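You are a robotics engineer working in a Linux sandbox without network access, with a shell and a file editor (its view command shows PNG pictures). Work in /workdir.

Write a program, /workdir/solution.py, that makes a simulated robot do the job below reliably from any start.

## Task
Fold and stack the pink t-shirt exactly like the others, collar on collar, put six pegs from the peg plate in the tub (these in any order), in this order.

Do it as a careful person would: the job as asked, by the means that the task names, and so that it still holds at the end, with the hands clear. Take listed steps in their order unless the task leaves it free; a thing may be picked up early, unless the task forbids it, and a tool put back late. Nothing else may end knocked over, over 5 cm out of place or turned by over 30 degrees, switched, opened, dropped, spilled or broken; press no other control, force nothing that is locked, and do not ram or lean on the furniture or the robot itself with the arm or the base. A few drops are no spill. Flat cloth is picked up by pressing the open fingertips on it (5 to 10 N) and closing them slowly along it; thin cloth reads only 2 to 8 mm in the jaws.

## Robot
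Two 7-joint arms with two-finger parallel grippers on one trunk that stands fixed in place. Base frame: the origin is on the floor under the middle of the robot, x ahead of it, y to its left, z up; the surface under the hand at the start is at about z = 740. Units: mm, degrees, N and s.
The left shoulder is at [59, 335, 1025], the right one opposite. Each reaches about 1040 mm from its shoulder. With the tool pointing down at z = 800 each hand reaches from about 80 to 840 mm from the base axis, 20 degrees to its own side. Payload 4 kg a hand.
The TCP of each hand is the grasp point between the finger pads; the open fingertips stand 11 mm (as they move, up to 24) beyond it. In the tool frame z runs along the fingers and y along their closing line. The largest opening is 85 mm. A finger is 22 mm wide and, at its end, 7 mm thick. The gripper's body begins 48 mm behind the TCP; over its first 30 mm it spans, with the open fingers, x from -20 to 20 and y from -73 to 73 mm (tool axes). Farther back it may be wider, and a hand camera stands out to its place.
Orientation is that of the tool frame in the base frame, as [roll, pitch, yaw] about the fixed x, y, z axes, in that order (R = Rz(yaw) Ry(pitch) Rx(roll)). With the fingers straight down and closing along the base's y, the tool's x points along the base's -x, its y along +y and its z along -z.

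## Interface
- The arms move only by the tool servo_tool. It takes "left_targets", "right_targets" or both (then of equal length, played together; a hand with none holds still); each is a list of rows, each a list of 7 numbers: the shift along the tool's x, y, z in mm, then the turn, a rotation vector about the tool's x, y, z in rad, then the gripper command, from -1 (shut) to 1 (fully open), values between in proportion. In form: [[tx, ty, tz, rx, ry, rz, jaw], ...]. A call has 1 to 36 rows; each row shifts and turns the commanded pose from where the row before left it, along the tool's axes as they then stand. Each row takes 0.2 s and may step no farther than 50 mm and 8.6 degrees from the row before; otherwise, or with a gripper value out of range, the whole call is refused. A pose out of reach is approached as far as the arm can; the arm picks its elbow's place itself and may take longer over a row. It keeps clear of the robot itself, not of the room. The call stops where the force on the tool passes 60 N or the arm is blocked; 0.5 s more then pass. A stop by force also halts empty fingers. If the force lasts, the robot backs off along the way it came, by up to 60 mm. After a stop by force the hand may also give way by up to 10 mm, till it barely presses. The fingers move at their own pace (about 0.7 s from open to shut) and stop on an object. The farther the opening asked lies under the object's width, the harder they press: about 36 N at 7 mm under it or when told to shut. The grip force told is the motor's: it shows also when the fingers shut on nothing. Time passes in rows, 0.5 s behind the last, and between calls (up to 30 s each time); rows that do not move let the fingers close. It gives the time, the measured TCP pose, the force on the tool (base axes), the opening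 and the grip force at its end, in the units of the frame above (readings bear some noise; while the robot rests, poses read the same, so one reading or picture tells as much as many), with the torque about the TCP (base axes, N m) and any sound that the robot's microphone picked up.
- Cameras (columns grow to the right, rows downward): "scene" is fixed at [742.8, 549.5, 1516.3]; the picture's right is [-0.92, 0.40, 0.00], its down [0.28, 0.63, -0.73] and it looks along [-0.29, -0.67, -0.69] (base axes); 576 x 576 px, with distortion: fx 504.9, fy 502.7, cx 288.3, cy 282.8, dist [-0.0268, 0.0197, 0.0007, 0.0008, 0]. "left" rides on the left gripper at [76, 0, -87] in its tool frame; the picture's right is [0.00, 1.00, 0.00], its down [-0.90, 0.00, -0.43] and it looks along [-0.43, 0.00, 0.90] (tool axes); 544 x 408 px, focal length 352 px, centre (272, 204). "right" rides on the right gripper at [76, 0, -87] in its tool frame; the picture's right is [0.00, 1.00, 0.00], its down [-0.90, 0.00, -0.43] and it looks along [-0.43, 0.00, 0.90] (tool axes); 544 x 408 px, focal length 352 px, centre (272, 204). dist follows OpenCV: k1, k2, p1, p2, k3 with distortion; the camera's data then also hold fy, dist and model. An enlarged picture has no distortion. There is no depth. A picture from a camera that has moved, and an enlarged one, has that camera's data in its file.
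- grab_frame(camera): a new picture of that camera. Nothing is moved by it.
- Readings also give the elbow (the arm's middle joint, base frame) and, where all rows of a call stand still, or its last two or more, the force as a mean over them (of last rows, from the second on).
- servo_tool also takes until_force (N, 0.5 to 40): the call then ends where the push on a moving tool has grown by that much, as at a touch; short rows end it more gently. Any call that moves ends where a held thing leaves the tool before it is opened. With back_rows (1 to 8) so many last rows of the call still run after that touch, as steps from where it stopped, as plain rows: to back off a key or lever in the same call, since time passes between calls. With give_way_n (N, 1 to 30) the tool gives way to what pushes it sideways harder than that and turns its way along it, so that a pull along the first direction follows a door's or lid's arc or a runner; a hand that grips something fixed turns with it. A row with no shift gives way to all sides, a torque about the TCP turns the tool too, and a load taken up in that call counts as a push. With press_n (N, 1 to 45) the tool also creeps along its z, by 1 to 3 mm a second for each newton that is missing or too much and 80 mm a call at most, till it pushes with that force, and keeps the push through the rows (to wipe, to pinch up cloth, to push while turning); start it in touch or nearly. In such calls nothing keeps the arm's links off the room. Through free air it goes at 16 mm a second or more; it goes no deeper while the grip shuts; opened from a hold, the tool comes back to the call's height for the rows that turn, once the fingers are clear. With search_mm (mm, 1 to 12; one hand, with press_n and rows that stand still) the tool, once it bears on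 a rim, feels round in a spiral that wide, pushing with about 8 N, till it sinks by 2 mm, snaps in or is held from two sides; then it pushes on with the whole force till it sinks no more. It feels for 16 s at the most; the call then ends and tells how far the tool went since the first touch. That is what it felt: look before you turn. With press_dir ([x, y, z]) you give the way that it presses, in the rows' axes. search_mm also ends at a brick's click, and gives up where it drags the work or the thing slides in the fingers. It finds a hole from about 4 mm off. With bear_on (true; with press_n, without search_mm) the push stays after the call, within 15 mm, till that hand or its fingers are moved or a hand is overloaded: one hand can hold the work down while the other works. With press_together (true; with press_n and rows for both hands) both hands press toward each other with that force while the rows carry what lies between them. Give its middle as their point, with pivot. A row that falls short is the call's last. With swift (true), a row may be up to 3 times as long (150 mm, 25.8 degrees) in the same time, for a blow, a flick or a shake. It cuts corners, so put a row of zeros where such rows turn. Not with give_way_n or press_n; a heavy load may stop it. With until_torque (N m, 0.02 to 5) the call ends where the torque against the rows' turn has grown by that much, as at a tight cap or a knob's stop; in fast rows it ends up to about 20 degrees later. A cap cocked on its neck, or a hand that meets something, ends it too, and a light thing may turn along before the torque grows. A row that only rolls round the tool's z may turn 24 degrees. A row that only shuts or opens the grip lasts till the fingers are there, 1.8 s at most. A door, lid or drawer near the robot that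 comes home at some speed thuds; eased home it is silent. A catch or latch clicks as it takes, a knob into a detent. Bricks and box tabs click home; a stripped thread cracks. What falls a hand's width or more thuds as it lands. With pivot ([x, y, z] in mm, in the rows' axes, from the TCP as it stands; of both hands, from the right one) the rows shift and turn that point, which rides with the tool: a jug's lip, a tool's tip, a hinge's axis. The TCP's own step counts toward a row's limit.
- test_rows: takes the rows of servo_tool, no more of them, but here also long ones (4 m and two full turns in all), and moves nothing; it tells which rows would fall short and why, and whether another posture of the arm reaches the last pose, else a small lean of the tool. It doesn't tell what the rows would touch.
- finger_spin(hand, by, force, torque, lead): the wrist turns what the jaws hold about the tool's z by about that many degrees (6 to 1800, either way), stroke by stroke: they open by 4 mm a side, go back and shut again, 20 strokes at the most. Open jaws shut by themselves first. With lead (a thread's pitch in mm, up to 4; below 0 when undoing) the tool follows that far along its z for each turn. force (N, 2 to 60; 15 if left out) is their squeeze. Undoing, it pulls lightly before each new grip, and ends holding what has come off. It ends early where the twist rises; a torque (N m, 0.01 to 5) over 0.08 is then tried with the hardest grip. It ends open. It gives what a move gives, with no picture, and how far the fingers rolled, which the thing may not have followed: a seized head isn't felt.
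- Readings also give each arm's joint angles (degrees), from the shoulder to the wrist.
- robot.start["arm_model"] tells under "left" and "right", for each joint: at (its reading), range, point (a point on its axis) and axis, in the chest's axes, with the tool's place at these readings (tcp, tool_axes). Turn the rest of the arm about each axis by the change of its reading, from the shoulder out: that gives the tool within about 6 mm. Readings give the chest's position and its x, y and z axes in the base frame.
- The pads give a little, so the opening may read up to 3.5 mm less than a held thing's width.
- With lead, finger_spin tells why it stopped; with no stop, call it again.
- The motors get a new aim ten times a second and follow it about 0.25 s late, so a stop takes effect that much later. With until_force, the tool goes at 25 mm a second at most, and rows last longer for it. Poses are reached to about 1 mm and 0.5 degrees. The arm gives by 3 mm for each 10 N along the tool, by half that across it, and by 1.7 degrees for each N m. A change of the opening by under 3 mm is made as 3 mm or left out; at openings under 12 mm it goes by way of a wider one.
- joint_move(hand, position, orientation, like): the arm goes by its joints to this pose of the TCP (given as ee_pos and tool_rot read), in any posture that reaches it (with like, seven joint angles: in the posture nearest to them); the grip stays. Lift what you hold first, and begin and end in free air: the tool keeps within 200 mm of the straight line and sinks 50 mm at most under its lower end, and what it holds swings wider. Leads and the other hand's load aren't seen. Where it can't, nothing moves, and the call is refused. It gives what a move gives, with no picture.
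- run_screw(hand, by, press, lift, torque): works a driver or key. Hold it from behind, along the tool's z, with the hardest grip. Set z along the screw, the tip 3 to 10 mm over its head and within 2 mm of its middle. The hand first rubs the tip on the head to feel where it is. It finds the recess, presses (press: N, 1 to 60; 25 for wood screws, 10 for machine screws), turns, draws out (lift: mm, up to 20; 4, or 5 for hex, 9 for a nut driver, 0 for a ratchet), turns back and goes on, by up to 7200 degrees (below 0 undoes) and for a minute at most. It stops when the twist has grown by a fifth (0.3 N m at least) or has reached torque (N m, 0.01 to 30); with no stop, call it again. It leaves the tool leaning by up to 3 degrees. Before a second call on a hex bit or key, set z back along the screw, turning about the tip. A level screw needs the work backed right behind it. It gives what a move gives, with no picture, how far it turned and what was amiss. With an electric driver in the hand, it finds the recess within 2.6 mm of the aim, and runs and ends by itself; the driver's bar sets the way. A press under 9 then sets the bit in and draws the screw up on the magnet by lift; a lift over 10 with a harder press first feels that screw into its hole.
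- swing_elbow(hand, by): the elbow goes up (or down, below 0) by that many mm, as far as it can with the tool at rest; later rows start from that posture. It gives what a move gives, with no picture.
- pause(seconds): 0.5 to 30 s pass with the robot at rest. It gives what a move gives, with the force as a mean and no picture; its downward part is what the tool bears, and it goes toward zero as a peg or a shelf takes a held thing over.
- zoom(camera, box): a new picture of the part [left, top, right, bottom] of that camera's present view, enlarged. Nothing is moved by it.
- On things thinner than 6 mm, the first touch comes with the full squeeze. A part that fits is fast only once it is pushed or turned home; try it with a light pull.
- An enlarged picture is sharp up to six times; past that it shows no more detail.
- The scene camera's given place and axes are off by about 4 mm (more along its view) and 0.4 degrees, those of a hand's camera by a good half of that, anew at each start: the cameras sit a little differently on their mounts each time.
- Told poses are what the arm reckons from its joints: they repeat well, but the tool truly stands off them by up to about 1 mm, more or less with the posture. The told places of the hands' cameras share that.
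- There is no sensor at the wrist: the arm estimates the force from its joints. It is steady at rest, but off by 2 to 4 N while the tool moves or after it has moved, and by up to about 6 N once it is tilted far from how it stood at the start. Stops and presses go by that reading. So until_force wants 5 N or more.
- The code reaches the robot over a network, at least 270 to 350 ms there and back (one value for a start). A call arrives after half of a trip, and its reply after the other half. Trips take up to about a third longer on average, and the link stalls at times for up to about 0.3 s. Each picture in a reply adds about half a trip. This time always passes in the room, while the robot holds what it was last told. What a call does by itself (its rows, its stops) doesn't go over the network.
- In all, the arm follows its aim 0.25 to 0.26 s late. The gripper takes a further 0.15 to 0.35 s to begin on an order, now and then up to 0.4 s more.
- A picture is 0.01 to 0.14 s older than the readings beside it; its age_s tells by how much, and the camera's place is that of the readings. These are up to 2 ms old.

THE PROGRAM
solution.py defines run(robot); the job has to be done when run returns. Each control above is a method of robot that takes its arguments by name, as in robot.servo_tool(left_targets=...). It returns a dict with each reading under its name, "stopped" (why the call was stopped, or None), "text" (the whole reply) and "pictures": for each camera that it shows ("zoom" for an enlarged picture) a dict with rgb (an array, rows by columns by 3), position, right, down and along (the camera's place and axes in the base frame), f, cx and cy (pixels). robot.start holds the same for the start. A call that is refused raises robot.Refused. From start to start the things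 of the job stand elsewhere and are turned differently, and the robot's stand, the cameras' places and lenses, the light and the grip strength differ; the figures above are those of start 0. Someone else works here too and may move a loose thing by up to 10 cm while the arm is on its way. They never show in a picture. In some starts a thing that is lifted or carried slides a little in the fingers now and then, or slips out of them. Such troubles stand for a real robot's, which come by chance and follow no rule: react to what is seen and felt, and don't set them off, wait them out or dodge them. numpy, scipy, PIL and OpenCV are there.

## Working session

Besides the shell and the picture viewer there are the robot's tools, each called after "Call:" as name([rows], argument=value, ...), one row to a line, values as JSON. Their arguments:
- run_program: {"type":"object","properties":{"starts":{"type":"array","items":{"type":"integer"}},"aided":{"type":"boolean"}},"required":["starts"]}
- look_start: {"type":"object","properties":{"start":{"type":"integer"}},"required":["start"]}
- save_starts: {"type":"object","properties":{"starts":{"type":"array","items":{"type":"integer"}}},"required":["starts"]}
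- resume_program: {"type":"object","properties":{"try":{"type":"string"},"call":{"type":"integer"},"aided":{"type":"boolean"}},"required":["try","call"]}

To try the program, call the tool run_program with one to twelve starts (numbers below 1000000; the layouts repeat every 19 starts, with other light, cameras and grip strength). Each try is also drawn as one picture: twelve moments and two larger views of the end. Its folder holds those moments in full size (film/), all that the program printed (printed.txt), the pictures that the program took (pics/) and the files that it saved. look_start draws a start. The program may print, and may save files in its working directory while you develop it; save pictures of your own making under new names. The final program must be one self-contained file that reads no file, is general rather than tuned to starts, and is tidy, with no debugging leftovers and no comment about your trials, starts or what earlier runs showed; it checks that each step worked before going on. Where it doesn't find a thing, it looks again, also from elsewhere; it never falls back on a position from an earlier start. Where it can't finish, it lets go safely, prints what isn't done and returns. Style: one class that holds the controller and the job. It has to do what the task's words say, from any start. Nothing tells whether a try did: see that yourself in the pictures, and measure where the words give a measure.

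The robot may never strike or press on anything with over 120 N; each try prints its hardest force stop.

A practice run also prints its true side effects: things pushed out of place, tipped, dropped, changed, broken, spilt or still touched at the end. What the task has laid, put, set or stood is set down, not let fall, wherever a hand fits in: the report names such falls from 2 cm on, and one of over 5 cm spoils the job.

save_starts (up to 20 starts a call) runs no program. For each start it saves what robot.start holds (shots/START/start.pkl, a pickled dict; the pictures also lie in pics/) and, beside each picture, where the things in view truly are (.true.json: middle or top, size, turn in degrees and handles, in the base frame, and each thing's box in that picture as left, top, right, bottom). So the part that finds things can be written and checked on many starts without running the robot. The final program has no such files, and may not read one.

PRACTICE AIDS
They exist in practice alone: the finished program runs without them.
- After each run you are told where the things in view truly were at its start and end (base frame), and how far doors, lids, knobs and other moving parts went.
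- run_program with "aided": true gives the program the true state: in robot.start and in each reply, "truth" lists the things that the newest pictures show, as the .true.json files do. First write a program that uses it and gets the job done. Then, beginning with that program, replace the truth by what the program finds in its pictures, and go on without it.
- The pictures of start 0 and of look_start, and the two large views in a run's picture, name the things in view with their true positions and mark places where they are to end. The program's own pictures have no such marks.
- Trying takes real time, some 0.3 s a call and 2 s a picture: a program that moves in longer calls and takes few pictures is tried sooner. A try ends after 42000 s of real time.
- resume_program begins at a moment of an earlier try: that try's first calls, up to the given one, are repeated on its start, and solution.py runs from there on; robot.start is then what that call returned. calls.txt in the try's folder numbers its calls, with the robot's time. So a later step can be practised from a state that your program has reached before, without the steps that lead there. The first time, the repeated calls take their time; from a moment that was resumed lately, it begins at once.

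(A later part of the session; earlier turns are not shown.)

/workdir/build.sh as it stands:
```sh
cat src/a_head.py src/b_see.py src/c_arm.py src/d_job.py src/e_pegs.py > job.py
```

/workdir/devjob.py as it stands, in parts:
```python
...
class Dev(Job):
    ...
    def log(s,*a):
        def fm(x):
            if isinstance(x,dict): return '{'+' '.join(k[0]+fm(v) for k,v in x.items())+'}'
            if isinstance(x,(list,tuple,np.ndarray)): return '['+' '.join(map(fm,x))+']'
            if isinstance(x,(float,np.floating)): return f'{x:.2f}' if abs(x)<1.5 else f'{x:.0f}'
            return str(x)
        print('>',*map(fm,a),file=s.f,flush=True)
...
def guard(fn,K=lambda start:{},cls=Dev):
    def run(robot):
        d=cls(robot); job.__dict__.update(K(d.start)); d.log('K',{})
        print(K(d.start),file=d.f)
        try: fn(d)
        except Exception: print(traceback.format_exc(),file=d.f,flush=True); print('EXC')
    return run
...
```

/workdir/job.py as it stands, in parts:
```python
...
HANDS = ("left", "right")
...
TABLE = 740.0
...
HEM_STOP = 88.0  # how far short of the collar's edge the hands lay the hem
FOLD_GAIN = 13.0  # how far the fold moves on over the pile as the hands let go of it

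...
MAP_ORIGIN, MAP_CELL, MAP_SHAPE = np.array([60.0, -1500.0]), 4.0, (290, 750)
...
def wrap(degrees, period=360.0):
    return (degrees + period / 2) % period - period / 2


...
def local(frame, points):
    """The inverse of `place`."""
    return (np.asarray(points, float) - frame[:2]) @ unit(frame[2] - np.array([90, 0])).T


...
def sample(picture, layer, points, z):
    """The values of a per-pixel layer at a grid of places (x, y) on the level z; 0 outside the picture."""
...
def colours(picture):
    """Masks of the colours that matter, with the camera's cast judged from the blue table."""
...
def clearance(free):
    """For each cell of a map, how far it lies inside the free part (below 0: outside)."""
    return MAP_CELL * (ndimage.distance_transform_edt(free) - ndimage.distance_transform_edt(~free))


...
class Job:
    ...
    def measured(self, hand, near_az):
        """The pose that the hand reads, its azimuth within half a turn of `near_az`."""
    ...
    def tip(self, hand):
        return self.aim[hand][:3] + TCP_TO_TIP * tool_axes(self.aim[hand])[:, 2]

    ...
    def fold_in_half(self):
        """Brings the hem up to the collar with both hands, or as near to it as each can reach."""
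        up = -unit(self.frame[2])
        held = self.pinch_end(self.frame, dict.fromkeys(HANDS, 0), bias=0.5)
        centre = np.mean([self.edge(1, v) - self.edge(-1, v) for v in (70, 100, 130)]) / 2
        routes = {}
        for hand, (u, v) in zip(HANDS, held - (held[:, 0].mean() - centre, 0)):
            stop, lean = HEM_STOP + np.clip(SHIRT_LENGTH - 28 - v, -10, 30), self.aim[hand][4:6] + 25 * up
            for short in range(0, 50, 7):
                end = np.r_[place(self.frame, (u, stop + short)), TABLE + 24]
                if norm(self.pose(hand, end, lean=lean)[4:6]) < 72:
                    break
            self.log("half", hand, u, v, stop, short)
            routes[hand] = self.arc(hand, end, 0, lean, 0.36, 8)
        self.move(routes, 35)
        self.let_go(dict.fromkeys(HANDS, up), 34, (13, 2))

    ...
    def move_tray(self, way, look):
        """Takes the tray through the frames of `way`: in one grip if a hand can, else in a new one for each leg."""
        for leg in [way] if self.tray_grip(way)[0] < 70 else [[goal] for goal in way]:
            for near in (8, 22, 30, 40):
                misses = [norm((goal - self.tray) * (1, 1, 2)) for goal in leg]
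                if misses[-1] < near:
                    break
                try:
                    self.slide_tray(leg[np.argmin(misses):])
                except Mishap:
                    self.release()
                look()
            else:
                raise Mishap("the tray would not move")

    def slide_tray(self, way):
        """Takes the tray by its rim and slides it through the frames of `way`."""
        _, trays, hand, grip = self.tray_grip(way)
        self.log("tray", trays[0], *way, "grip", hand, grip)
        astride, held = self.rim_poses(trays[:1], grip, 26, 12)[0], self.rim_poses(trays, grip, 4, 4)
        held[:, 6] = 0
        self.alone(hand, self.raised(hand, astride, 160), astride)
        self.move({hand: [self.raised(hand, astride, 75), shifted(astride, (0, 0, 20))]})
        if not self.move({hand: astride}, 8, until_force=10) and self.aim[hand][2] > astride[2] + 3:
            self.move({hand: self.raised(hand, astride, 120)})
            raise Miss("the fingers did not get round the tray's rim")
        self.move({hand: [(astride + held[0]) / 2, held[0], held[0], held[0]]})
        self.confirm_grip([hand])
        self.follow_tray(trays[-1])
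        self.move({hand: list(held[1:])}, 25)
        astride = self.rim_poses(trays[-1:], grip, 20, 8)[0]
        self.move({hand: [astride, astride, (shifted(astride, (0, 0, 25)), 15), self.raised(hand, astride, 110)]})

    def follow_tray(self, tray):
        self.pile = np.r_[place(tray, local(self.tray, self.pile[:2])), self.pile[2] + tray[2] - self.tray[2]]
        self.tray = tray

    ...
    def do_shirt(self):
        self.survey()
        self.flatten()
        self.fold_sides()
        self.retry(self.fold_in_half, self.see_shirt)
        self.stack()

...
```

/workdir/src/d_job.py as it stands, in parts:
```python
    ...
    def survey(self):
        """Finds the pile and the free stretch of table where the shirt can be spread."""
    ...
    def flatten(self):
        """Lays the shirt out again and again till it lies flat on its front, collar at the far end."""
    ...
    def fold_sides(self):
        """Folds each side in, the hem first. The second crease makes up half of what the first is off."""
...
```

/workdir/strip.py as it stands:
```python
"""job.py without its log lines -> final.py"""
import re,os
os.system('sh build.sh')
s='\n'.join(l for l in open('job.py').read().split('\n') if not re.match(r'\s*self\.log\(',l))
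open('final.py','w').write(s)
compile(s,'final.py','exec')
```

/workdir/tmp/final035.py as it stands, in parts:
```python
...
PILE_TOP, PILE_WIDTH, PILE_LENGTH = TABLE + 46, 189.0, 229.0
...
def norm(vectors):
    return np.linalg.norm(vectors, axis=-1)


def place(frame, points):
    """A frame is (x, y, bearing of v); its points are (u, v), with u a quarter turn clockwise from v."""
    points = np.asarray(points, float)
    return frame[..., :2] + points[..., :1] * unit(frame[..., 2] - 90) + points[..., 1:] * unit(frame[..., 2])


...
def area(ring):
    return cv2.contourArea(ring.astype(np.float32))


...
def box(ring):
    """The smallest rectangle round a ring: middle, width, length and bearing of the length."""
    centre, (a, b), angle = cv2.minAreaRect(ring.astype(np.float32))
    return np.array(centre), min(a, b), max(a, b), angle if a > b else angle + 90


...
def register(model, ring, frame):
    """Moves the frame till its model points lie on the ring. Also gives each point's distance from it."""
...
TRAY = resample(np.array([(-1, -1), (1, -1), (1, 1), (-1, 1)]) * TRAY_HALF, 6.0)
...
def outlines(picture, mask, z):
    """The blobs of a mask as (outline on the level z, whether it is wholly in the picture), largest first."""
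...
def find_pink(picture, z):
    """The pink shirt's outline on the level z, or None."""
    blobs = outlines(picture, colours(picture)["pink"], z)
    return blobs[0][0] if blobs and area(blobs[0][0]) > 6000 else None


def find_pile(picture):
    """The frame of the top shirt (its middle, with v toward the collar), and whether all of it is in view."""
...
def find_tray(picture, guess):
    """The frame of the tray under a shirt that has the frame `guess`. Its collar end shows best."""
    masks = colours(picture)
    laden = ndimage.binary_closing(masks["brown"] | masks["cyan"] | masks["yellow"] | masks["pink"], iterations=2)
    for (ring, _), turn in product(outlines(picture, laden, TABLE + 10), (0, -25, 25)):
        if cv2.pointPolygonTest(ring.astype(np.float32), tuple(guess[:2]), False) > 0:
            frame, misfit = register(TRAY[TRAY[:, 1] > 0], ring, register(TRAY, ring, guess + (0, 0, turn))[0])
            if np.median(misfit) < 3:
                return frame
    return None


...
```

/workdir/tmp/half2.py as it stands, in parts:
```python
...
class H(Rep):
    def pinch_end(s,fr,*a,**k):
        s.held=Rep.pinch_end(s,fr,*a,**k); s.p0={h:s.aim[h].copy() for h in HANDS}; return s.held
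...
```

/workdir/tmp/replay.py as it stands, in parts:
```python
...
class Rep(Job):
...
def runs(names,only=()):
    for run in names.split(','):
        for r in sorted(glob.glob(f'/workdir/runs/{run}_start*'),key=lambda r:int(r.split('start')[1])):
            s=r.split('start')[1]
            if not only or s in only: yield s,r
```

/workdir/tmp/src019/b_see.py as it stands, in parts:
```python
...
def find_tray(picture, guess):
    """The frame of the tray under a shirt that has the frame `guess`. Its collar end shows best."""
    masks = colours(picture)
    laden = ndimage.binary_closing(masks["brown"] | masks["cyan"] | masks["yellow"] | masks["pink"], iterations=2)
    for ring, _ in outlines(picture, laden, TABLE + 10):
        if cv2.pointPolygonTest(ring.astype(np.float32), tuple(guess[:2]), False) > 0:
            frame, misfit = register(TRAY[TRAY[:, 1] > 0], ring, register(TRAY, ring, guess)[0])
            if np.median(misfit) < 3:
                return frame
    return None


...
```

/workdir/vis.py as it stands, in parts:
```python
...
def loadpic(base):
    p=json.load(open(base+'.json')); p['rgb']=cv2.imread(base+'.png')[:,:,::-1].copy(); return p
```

```bash
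cd /workdir && cat > tmp/half3.py <<'E'
import sys; sys.path.insert(0,'/workdir/tmp')
from replay import *
import cv2
np.set_printoptions(precision=0,suppress=True,linewidth=200)
ims=[]
for s,r in runs(sys.argv[1],sys.argv[2:]):
    d=Rep(r); d.survey(); d.flatten(); d.fold_sides(); fr=d.frame
    lean=lambda p:np.r_[local(fr*[0,0,1],p[4:6]),wrap(p[3]-fr[2]+180)]
    aim=dict(d.aim); hr=d.hand_room
    for name in ('asis','yellow','nohand','notip'):
        d.aim=dict(aim)
        if name=='yellow':
            low=d.low.copy()
            for p in d.views: low|=sample(p,colours(p)['yellow'],d.cells,TABLE)>.5
            d.hand_room=clearance(ndimage.binary_closing(low,iterations=2)|(d.cells[...,0]<d.front+12))
        if name=='nohand': d.hand_room=hr*0+99
        if name=='notip': d.tip_room=hr*0+99
        d.pinch_end(fr,dict.fromkeys(HANDS,0),bias=.5)
        print(s,name,lean(d.aim['left']),lean(d.aim['right']),round([x for x in d.L if x[0]=='touch'][-1][2]),d.tip('left'),d.tip('right'))
    im=np.dstack([(hr>0)*120+d.table*100]*3).astype(np.uint8); px=lambda p:np.rint((np.asarray(p)[...,:2]-MAP_ORIGIN)/MAP_CELL).astype(np.int32)[...,::-1].copy()
    cv2.polylines(im,[px(d.ring)],True,(255,0,255),1); c=px(fr[:2]); ims.append(cv2.resize(im[:200,c[0]-100:c[0]+100][::-1,::-1],None,fx=2,fy=2,interpolation=0))
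cv2.imwrite('tmp/v.png',np.hstack(ims))
E
python3 tmp/half3.py 036 384 777781 382 390
```

```text
382 asis [ -8.   0. -90.] [ 32.  -0. -90.] 31 [ 268. -253.  737.] [ 263. -355.  742.]
382 yellow [ -8.   0. -90.] [ 32.  -0. -90.] 31 [ 268. -253.  737.] [ 263. -355.  742.]
382 nohand [ -8.   0. -90.] [ 32.  -0. -90.] 31 [ 268. -253.  737.] [ 263. -355.  742.]
382 notip [ -8.   0. -90.] [ 32.  -0. -90.] 31 [ 268. -253.  737.] [ 263. -355.  742.]
384 asis [ -8.   0. -90.] [ 53.   9. 100.] 65 [200. -59. 737.] [ 234. -158.  744.]
384 yellow [ -8.   0. -90.] [ 53.   9. 100.] 65 [200. -59. 737.] [ 234. -158.  744.]
384 nohand [ -8.   0. -90.] [ 53.   9. 100.] 65 [200. -59. 737.] [ 234. -158.  744.]
384 notip [ -8.   0. -90.] [ 53.   9. 100.] 65 [200. -59. 737.] [ 234. -158.  744.]
390 asis [ 8. -1. 80.] [ 16.  -0. -90.] 55 [211. 140. 737.] [229.  33. 739.]
390 yellow [ 8. -1. 80.] [ 16.  -0. -90.] 55 [211. 140. 737.] [229.  33. 739.]
390 nohand [ 8. -1. 80.] [ 16.  -0. -90.] 55 [211. 140. 737.] [229.  33. 739.]
390 notip [ 8. -1. 80.] [ 16.  -0. -90.] 55 [211. 140. 737.] [229.  33. 739.]
777781 asis [ -8.  -0. -90.] [54. -0. 90.] 40 [ 259. -161.  737.] [ 259. -265.  744.]
777781 yellow [ -8.  -0. -90.] [54. -0. 90.] 40 [ 259. -161.  737.] [ 259. -265.  744.]
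777781 nohand [ -8.  -0. -90.] [54. -0. 90.] 40 [ 259. -161.  737.] [ 259. -265.  744.]
777781 notip [ -8.  -0. -90.] [54. -0. 90.] 40 [ 259. -161.  737.] [ 259. -265.  744.]
```

View /workdir/tmp/v.png

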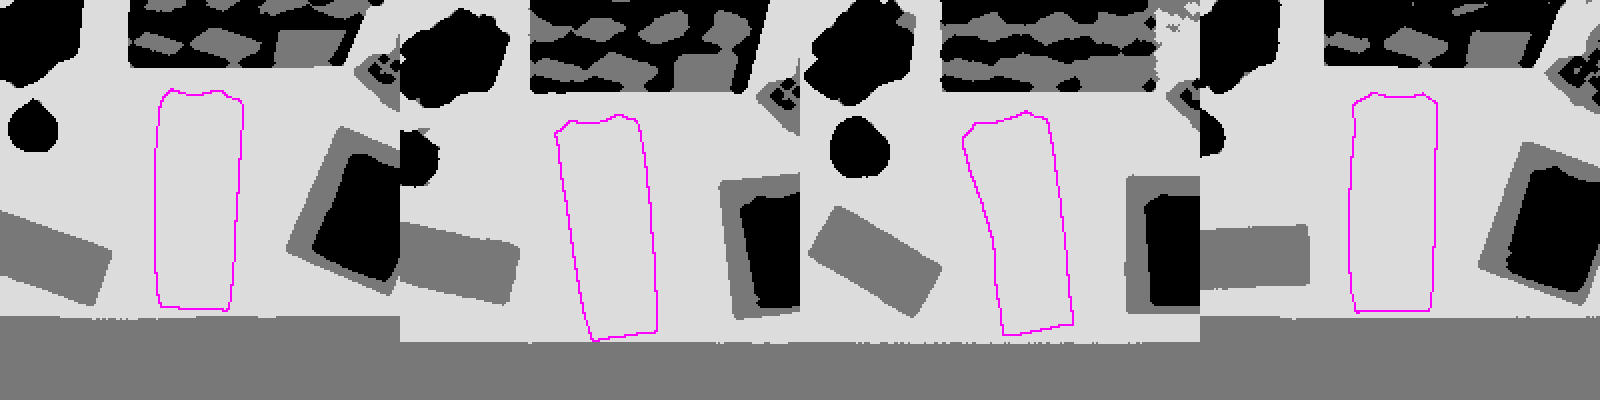

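```bash
cd /workdir && cat tmp/ed.py; python3 - <<'E'
import re
def sub(f,a,b):
    s=open(f).read(); assert s.count(a)==1,(f,a,s.count(a)); open(f,'w').write(s.replace(a,b))
sub('src/b_see.py','''    """The frame of the tray under a shirt that has the frame `guess`. Its collar end shows best."""
''','''    """The frame of the tray under a shirt, turned by less than a quarter from `guess`. Its collar end shows best."""
''')
sub('src/b_see.py','''    for (ring, _), turn in product(outlines(picture, laden, TABLE + 10), (0, -25, 25)):
        if cv2.pointPolygonTest(ring.astype(np.float32), tuple(guess[:2]), False) > 0:
            frame, misfit = register(TRAY[TRAY[:, 1] > 0], ring, register(TRAY, ring, guess + (0, 0, turn))[0])
''','''    for ring, _ in outlines(picture, laden, TABLE + 10):
        if cv2.pointPolygonTest(ring.astype(np.float32), tuple(guess[:2]), False) > 0:
            fits = [register(TRAY, ring, guess + (0, 0, turn)) for turn in range(-80, 81, 20)]
            frame = min(fits, key=lambda fit: np.minimum(fit[1], 20).mean())[0]
            frame[2] = guess[2] + wrap(frame[2] - guess[2], 180)
            frame, misfit = register(TRAY[TRAY[:, 1] > 0], ring, frame)
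''')
E
sh build.sh; cat > tmp/traychk.py <<'E'
import sys,importlib.util; sys.path.insert(0,'/workdir/tmp')
from replay import *
sp=importlib.util.spec_from_file_location('old','/workdir/tmp/final035.py'); O=importlib.util.module_from_spec(sp); sp.loader.exec_module(O)
np.set_printoptions(precision=0,suppress=True,linewidth=200); rng=np.random.default_rng(0); n=bad=0
for s,r in runs(sys.argv[1],sys.argv[2:]):
    for f in sorted(glob.glob(r+'/pics/*.json')):
        if 'scene' in f or '/000_' in f or 'true' in f or 'zoom' in f: continue
        p=loadpic(f[:-5]); p={k:(np.array(v) if isinstance(v,list) else v) for k,v in p.items()}
        if p['position'][2]>1330: continue
        fr,whole=find_pile(p)
        if fr is None or not whole:
            ring=find_pink(p,PILE_TOP+18)
            if ring is None or not 36000<area(ring)<52000 or int(os.path.basename(f)[:3])<100: continue
            c,w,l,a=box(ring); fr=np.r_[c,a]
            m=colours(p)['brown']; ts=[O.find_tray(p,fr+(0,0,k)) for k in (0,180)]
            if all(t is None for t in ts): continue
            sc=[99 if t is None else np.minimum(cKDTree(outlines(p,ndimage.binary_closing(m|colours(p)['pink']|colours(p)['cyan']|colours(p)['yellow'],iterations=2),TABLE+10)[0][0]).query(place(t,TRAY[TRAY[:,1]>0]))[0],20).mean() for t in ts]
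            fr=fr+(0,0,180*np.argmin(sc))
        old=O.find_tray(p,fr)
        if old is None: print(s,f[-14:],'old none',find_tray(p,fr)); continue
        for d in (0,rng.uniform(-80,80),rng.choice([-75,75])):
            new=find_tray(p,fr+(0,0,d)); n+=1
            if new is None or norm((new-old)*(1,1,2))>4: bad+=1; print(s,f[-14:],round(d),old,new,flush=True)
print(n,bad)
E
time python3 tmp/traychk.py 031,035,036
```

```text
def sub(f,a,b,n=1):
    s=open(f).read(); assert s.count(a)>=1,(f,a)
    if n==1: assert s.count(a)==1,(f,a,s.count(a))
    open(f,'w').write(s.replace(a,b))
def between(f,a,b,new):
    s=open(f).read(); i=s.index(a); j=s.index(b,i) if b else len(s); open(f,'w').write(s[:i]+new+s[j:])
A,B,C,D,E=[f'/workdir/src/{x}.py' for x in ('a_head','b_see','c_arm','d_job','e_pegs')]
594 0
real	2m28.160s
user	2m22.928s
sys	0m5.155s
```

```bash
cd /workdir && grep -h "slide_tra" runs/02[058]_*/log.txt | wc -l; grep "slide_tra" runs/02[058]_*/log.txt | grep -v "J [-0-9 ]* *$" | cut -c1-330 | head -20; echo; grep -h -A9 "^> tray \[" runs/028_start313/log.txt | cut -c1-200; echo; grep -h "held\|left the" runs/0*/log.txt | grep -v "^>" | cut -c1-260 | head
```

```text
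974
runs/020_start230/log.txt: 96 3292 t297.3 se stack.move_tray.slide_tra.alone |l 433 260 1153 F -1 2 0 o85.3 J 5 -8 4 -14 |r 557 -560 1016 F -1 1 2 o25.5 J -51 -108 76 175  right hand o:row 28 (row 28: joint 6, 7 at its end (1 is at the shoulder); short by 5.0 mm and 2.0 degrees)
runs/020_start230/log.txt: 97 3294 t298.3 se stack.move_tray.slide_tra.alone |l 432 260 1153 F 0 2 0 o85.3 J 5 -8 4 -14 |r 557 -560 1015 F 0 0 2 o25.5 J -51 -108 76 176  right hand o:row 1 (row 1: joint 6, 7 at its end (1 is at the shoulder); short by 9.0 mm and 4.0 degrees)
runs/020_start230/log.txt: 98 3296 t299.3 se stack.move_tray.slide_tra.alone |l 432 260 1153 F 0 2 0 o85.3 J 5 -9 4 -14 |r 556 -560 1014 F 1 0 2 o25.5 J -51 -108 76 176  right hand o:row 1 (row 1: joint 6, 7 at its end (1 is at the shoulder); short by 9.0 mm and 4.0 degrees)
runs/020_start230/log.txt: 99 3298 t300.3 se stack.move_tray.slide_tra.alone |l 432 260 1153 F 0 2 -1 o85.3 J 5 -9 4 -14 |r 556 -559 1013 F 1 0 3 o25.5 J -51 -108 76 176  right hand o:row 1 (row 1: joint 6, 7 at its end (1 is at the shoulder); short by 9.0 mm and 4.0 degrees)
runs/020_start230/log.txt:100 3301 t301.5 se stack.move_tray.slide_tra.alone |l 432 260 1152 F 0 2 0 o85.3 J 5 -9 4 -14 |r 555 -559 1012 F 1 -1 3 o25.5 J -51 -108 76 176  right hand o:row 1 (row 1: joint 6, 7 at its end (1 is at the shoulder); short by 9.0 mm and 4.0 degrees)
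runs/020_start230/log.txt:101 3303 t302.4 se stack.move_tray.slide_tra.alone |l 432 260 1153 F 0 2 -1 o85.3 J 5 -8 4 -14 |r 555 -559 1010 F 1 0 3 o25.5 J -51 -109 77 176  right hand o:row 1 (row 1: joint 6, 7 at its end (1 is at the shoulder); short by 8.0 mm and 4.0 degrees)
runs/020_start230/log.txt:102 3305 t303.4 se stack.move_tray.slide_tra.alone |l 432 260 1153 F 0 2 -1 o85.3 J 5 -8 4 -14 |r 554 -558 1010 F 0 -1 2 o25.5 J -51 -109 77 175  right hand o:row 1 (row 1: joint 6, 7 at its end (1 is at the shoulder); short by 8.0 mm and 4.0 degrees)
runs/020_start230/log.txt:103 3307 t304.4 se stack.move_tray.slide_tra.alone |l 432 260 1153 F -1 1 -1 o85.3 J 5 -9 4 -14 |r 555 -558 1008 F 1 0 3 o25.5 J -51 -109 77 175  right hand o:row 1 (row 1: joint 6, 7 at its end (1 is at the shoulder); short by 9.0 mm and 4.0 degrees)
runs/020_start230/log.txt:104 3309 t305.5 se stack.move_tray.slide_tra.alone |l 432 260 1152 F -1 1 -1 o85.3 J 5 -9 4 -14 |r 554 -558 1007 F 1 0 2 o25.5 J -52 -109 77 175  right hand o:row 1 (row 1: joint 6, 7 at its end (1 is at the shoulder); short by 9.0 mm and 4.0 degrees)
runs/020_start230/log.txt:113 3459 t346.9 se stack.move_tray.slide_tra |r 526 -520 769 F -2 1 4 o4.8 J 17 112 93 -175  right hand o:row 18 (row 18: joint 7 at its end (1 is at the shoulder); short by 7.0 mm and 3.0 degrees)
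runs/020_start230/log.txt:114 3464 t347.9 se stack.move_tray.slide_tra |r 526 -520 769 F -2 0 4 o4.8 J 17 112 93 -175  right hand o:row 1 (row 1: joint 7 at its end (1 is at the shoulder); short by 16.0 mm and 5.0 degrees)
runs/020_start230/log.txt:115 3468 t348.9 se stack.move_tray.slide_tra |r 526 -520 769 F -2 0 4 o4.8 J 17 112 93 -175  right hand o:row 1 (row 1: joint 7 at its end (1 is at the shoulder); short by 13.0 mm and 4.0 degrees)
runs/020_start230/log.txt:116 3474 t350.0 se stack.move_tray.slide_tra |r 526 -520 769 F -3 0 4 o4.8 J 17 112 93 -175  right hand o:row 1 (row 1: joint 7 at its end (1 is at the shoulder); short by 13.0 mm and 5.0 degrees)
runs/020_start230/log.txt:117 3478 t351.0 se stack.move_tray.slide_tra |r 526 -520 769 F -3 0 4 o4.8 J 17 112 93 -175  right hand o:row 1 (row 1: joint 7 at its end (1 is at the shoulder); short by 13.0 mm and 5.0 degrees)
runs/020_start230/log.txt:118 3483 t352.0 se stack.move_tray.slide_tra |r 526 -520 769 F -3 0 4 o4.8 J 17 112 93 -175  right hand o:row 1 (row 1: joint 7 at its end (1 is at the shoulder); short by 13.0 mm and 5.0 degrees)
runs/020_start230/log.txt:119 3488 t353.0 se stack.move_tray.slide_tra |r 526 -520 769 F -3 0 4 o4.8 J 17 112 93 -175  right hand o:row 1 (row 1: joint 7 at its end (1 is at the shoulder); short by 13.0 mm and 5.0 degrees)
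runs/020_start230/log.txt:120 3493 t353.9 se stack.move_tray.slide_tra |r 526 -520 769 F -2 1 4 o4.8 J 17 112 93 -175  right hand o:row 1 (row 1: joint 7 at its end (1 is at the shoulder); short by 13.0 mm and 5.0 degrees)
runs/020_start230/log.txt:121 3498 t355.1 se stack.move_tray.slide_tra |r 526 -520 769 F -3 1 4 o4.8 J 17 112 93 -175  right hand o:row 1 (row 1: joint 7 at its end (1 is at the shoulder); short by 13.0 mm and 5.0 degrees)
runs/020_start234/log.txt:161 4831 t420.3 se stack.move_tray.slide_tra |r 365 -781 772 F -1 1 6 o25.6 J -44 8 11 -60 stopped in row 3 (right hand): the force on the tool changed by as much as was asked; the commanded 
runs/025_start272/log.txt:    self.slide_tray(leg[np.argmin(misses):])

> tray [379 -662 0.35] [384 -624 0.35] [384 -624 -180] [396 -516 -180] grip right [-78 90 0 -12]
118 3386 t339.0 se stack.move_tray.slide_tra.alone |l 434 260 1153 F 0 -1 0 o85.2 J 8 -6 4 -14 |r 424 -300 1307 F 1 -2 0 o85.2 J -10 -14 0 -4 
119 3403 t343.0 se stack.move_tray.slide_tra.alone |l 434 260 1153 F 1 1 -1 o85.2 J 8 -6 4 -14 |r 520 -582 930 F 0 0 1 o26.4 J -28 -5 8 113 
120 3406 t344.7 se stack.move_tray.slide_tra |r 519 -582 790 F -1 1 1 o26.4 J -28 -5 10 110 
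121 3409 t346.3 se stack.move_tray.slide_tra |r 519 -582 769 F -1 -1 1 o26.4 J -28 -5 10 110 
122 3416 t347.9 se stack.move_tray.slide_tra |r 517 -583 768 F 0 0 1 o5.3 J -29 -5 10 110 
123 3465 t355.9 se stack.move_tray.slide_tra |r 390 -782 769 F 0 -1 0 o5.3 J -53 13 -24 47 
124 3498 t361.5 se stack.move_tray.slide_tra |r 258 -594 769 F 1 -2 -1 o4.7 J -58 6 -64 36 
125 3507 t363.8 se stack.move_tray.slide_tra |r 256 -594 881 F 0 -2 1 o20.1 J -39 30 -31 3 
126 3509 t364.8 se stack.move_tray.see_pile.alone |l 434 260 1153 F 1 0 0 o85.2 J 8 -6 4 -14 |r 255 -594 922 F 1 -1 1 o20.1 J -36 32 -23 -6 
--
> tray [392 -525 -181] [384 -624 -180] [384 -624 0.35] [379 -662 0.35] grip right [-78 90 0 -12]
141 4347 t412.2 se stack.move_tray.slide_tra.alone |l 434 261 1152 F 0 -1 1 o85.2 J -2 -14 3 -13 |r 332 -521 1116 F 2 -2 0 o85.2 J -50 3 -20 58 
142 4356 t415.7 se stack.move_tray.slide_tra.alone |l 433 261 1152 F 1 -2 1 o85.2 J -2 -14 3 -13 |r 252 -602 932 F 1 -1 1 o25.7 J -57 10 -17 -12 
143 4360 t417.3 se stack.move_tray.slide_tra |r 251 -601 792 F 1 -1 0 o25.7 J -68 -4 -34 7 
144 4365 t418.9 se stack.move_tray.slide_tra |r 252 -602 772 F 1 -1 0 o25.7 J -72 -9 -36 10 
145 4383 t420.6 se stack.move_tray.slide_tra |r 254 -602 771 F -1 -2 2 o4.3 J -71 -8 -36 9 
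146 4434 t428.6 se stack.move_tray.slide_tra |r 493 -739 771 F -2 -2 4 o4.7 J -51 -12 5 57 
147 4535 t434.2 se stack.move_tray.slide_tra |r 518 -580 772 F 1 3 4 o4.3 J -38 -24 26 98 
148 4544 t436.9 se stack.move_tray.slide_tra |r 520 -582 879 F 0 0 -1 o20.1 J -38 -26 23 102 
149 4545 t438.0 se stack.move_tray.see_stack.alone |l 434 260 1152 F -1 1 1 o85.2 J -2 -14 3 -13 |r 520 -582 921 F -1 0 0 o20.1 J -38 -26 22 103 

 1592 t 133.4 fold     |l 429 261 1152 F -2 0 0 o84.8 |r 581 -498 831 F 1 -1 0 o0.0 |C 267 -427 750, 319 -336 753, 613 -379 762, 574 -566 744, 690 -332 742 open0.62 stopped in row 3 (right hand): the held thing left the tool; the commanded pose is now the meas
 1786 t 144.1 carry  |l 432 260 1149 F 0 -2 -1 o85.1 |r 488 -549 860 F 0 1 -1 o0.0 stopped in row 3 (right hand): the held thing left the tool; the commanded pose is now the measured one
 2583 t 155.3 carry  |l 428 260 1152 F -1 -2 0 o84.8 |r 576 -332 899 F -2 1 0 o0.0 stopped in row 4 (right hand): the held thing left the tool; the commanded pose is now the measured one
 1994 t 144.1 fhc    |l 433 261 1152 F -1 1 0 o85.2 |r 525 -639 821 F 1 1 1 o0.0 stopped in row 5 (right hand): the held thing left the tool; the commanded pose is now the measured one
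 1293 t  80.0 fsl    |l 431 260 1153 F 1 0 0 o85.3 |r 703 -281 795 F 0 -1 -1 o5.2 stopped in row 3 (right hand): the held thing left the tool; the commanded pose is now the measured one
 59 2048 t168.8 se fold_in_h.pinch      |l 300 59 768 F -3 1 12 o2.3 J 19 -42 53 30 |r 307 -79 769 F -1 -3 3 o2.3 J 4 -51 65 23 stopped in row 10 (left hand): the held thing left the tool; the commanded pose is now the measured 
 20  109 t 52.9 se                      |r 395 -649 776 F 0 0 1 o0.0 J -62 -13 -34 173 stopped in row 27 (right hand): the held thing left the tool; the commanded pose is now the measured
    self.move({hand: list(held[1:])}, 25)
 28 1062 t 81.6 se retry.spread_by.pinch |l 501 -203 771 F 2 -1 4 o2.5 J 36 -24 7 -99 |r 510 -377 770 F -1 0 -2 o4.0 J -5 7 -11 -6 stopped in row 9 (left hand): the held thing left the tool; the commanded pose is now the measured o
    held = self.pinch_near_end(self.frame, dict.fromkeys(HANDS, 0), bias=0.5)
```

```bash
cd /workdir && python3 - <<'E'
import sys; sys.path.insert(0,'tmp')
from ed import *
sub(D,'''        self.follow_tray(trays[-1])
        self.move({hand: list(held[1:])}, 25)
''','''        try:
            self.move({hand: list(held[1:])}, 25, resumes=0)
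        finally:  # if the rim slips out on the way, the tray stays about where the hand stopped
            self.follow_tray(trays[np.argmin(norm(held[:, :4] - self.aim[hand][:4]))])
''')
sub(D,"for near in (8, 22, 30, 40):","for near in (8, 22, 26, 30, 40):")
sub(D,"for v in (70, 100, 130)]) / 2\n","for v in (70, 100, 130)]) / 2 + HEM_DRIFT\n")
sub(A,"FOLD_GAIN = 13.0","HEM_DRIFT = 4.0  # how far the laid hem settles toward the side that was folded last\nFOLD_GAIN = 13.0")
E
sh build.sh; grep -n "HEM_DRIFT" job.py; cat > tmp/hybrid.py <<'E'
import sys; sys.path.insert(0,'/workdir')
from devjob import *
import glob
from vis import loadpic
class Hybrid(Dev):
    """replays the recorded pictures up to LAST, then goes on live"""
    live=False
    def __init__(s,robot):
        Dev.__init__(s,robot); s.real=s.now
        s.now=dict(pickle.load(open('/workdir/shots/0/start.pkl','rb')))
        for h in HANDS: s.now[h+'_opening']=4.; s.now[h+'_contact_force']=[0,0,0]
        s.fs=[f for f in sorted(glob.glob(f'/workdir/runs/{TRY}/pics/*.json')) if 'scene' not in f and '/000_' not in f and 'true' not in f and int(os.path.basename(f)[:3])<=LAST]
    def picture(s,hand):
        if s.live: return Dev.picture(s,hand)
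        p=loadpic(s.fs.pop(0)[:-5])
        if not s.fs:
            s.live=True; s.now=s.real; s.log('LIVE',{h:s.aim[h]-s.measured(h,s.aim[h][3]) for h in HANDS})
        return {k:(np.array(v) if isinstance(v,list) else v) for k,v in p.items()}
    def move(s,routes,step=48.,resumes=8,**o):
        if s.live: return Dev.move(s,routes,step,resumes,**o)
        for h,r in routes.items():
            g=r[-1] if isinstance(r,list) else r; s.aim[h]=np.array(g[0] if isinstance(g,tuple) else g)
        return True
    def swing(s,h,p):
        if s.live: return Dev.swing(s,h,p)
        s.aim[h][:6]=p[:6]
    def straighten(s,h):
        if s.live: Dev.straighten(s,h)
run=guard(lambda d:d.do_shirt(),cls=Hybrid)
E
(cat tmp/hybrid.py; echo "TRY,LAST='036_start123457',152") > solution.py
```

```text
46:HEM_DRIFT = 4.0  # how far the laid hem settles toward the side that was folded last
873:        centre = np.mean([self.edge(1, v) - self.edge(-1, v) for v in (70, 100, 130)]) / 2 + HEM_DRIFT
```

Call:
resume_program(try="036_start123457", call=118)

```text
start 123457: the program ran to its end; ended at 381 s after 11 calls; force stops 0; side effects: none; picture: runs/037_start123457/film.png
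truly, at the start (base frame, mm): pink t-shirt middle [864.0, 110.0, 772.0], its own corners (two of the hem, then the upper outer ends) [[943.0, 112.0, 741.0], [870.0, 106.0, 741.0], [818.0, 210.0, 741.0], [916.0, 31.0, 741.0]], the middle of its top edge [781.0, 135.0, 745.0], 20% lying open; peg middle [497.0, 196.0, 752.0], turned 135.0 degrees; peg middle [443.0, 142.0, 752.0], turned 139.0 degrees; peg middle [389.0, 88.0, 752.0], turned 132.0 degrees; peg middle [368.0, 56.0, 752.0], turned -42.0 degrees; peg middle [422.0, 109.0, 752.0], turned -45.0 degrees; peg middle [475.0, 163.0, 752.0], turned -47.0 degrees; grooved post middle [600.0, 415.0, 829.0], turned -90.0 degrees; grooved post middle [600.0, 465.0, 829.0], turned -90.0 degrees; grooved post middle [600.0, 515.0, 829.0], turned -90.0 degrees; corner knob middle [520.0, 410.0, 752.0], turned -90.0 degrees; corner knob middle [520.0, 465.0, 752.0], turned -90.0 degrees; top frame middle [400.0, 420.0, 745.0], turned -90.0 degrees; corner knob middle [520.0, 520.0, 752.0], turned -90.0 degrees; peg plate middle [432.0, 126.0, 745.0], turned -45.0 degrees; tub middle [646.0, 44.0, 778.0], turned -8.0 degrees
truly, at the end (base frame, mm): pink t-shirt middle [441.0, -631.0, 803.0], its own corners (two of the hem, then the upper outer ends) [[540.0, -581.0, 787.0], [475.0, -663.0, 787.0], [515.0, -640.0, 803.0], [470.0, -684.0, 801.0]], the middle of its top edge [572.0, -658.0, 788.0], 28% lying open; peg middle [497.0, 196.0, 752.0], turned 135.0 degrees; peg middle [443.0, 142.0, 752.0], turned 139.0 degrees; peg middle [389.0, 88.0, 752.0], turned 132.0 degrees; peg middle [368.0, 56.0, 752.0], turned -42.0 degrees; peg middle [422.0, 109.0, 752.0], turned -45.0 degrees; peg middle [475.0, 163.0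, 752.0], turned -47.0 degrees; folded blue t-shirt middle [456.0, -636.0, 775.0], turned -104.0 degrees; clothes tray middle [462.0, -632.0, 746.0], turned -105.0 degrees; grooved post middle [600.0, 415.0, 829.0], turned -90.0 degrees; grooved post middle [600.0, 465.0, 829.0], turned -90.0 degrees; peg plate middle [432.0, 126.0, 745.0], turned -45.0 degrees; corner knob middle [520.0, 410.0, 752.0], turned -90.0 degrees; top frame middle [400.0, 420.0, 745.0], turned -90.0 degrees
```

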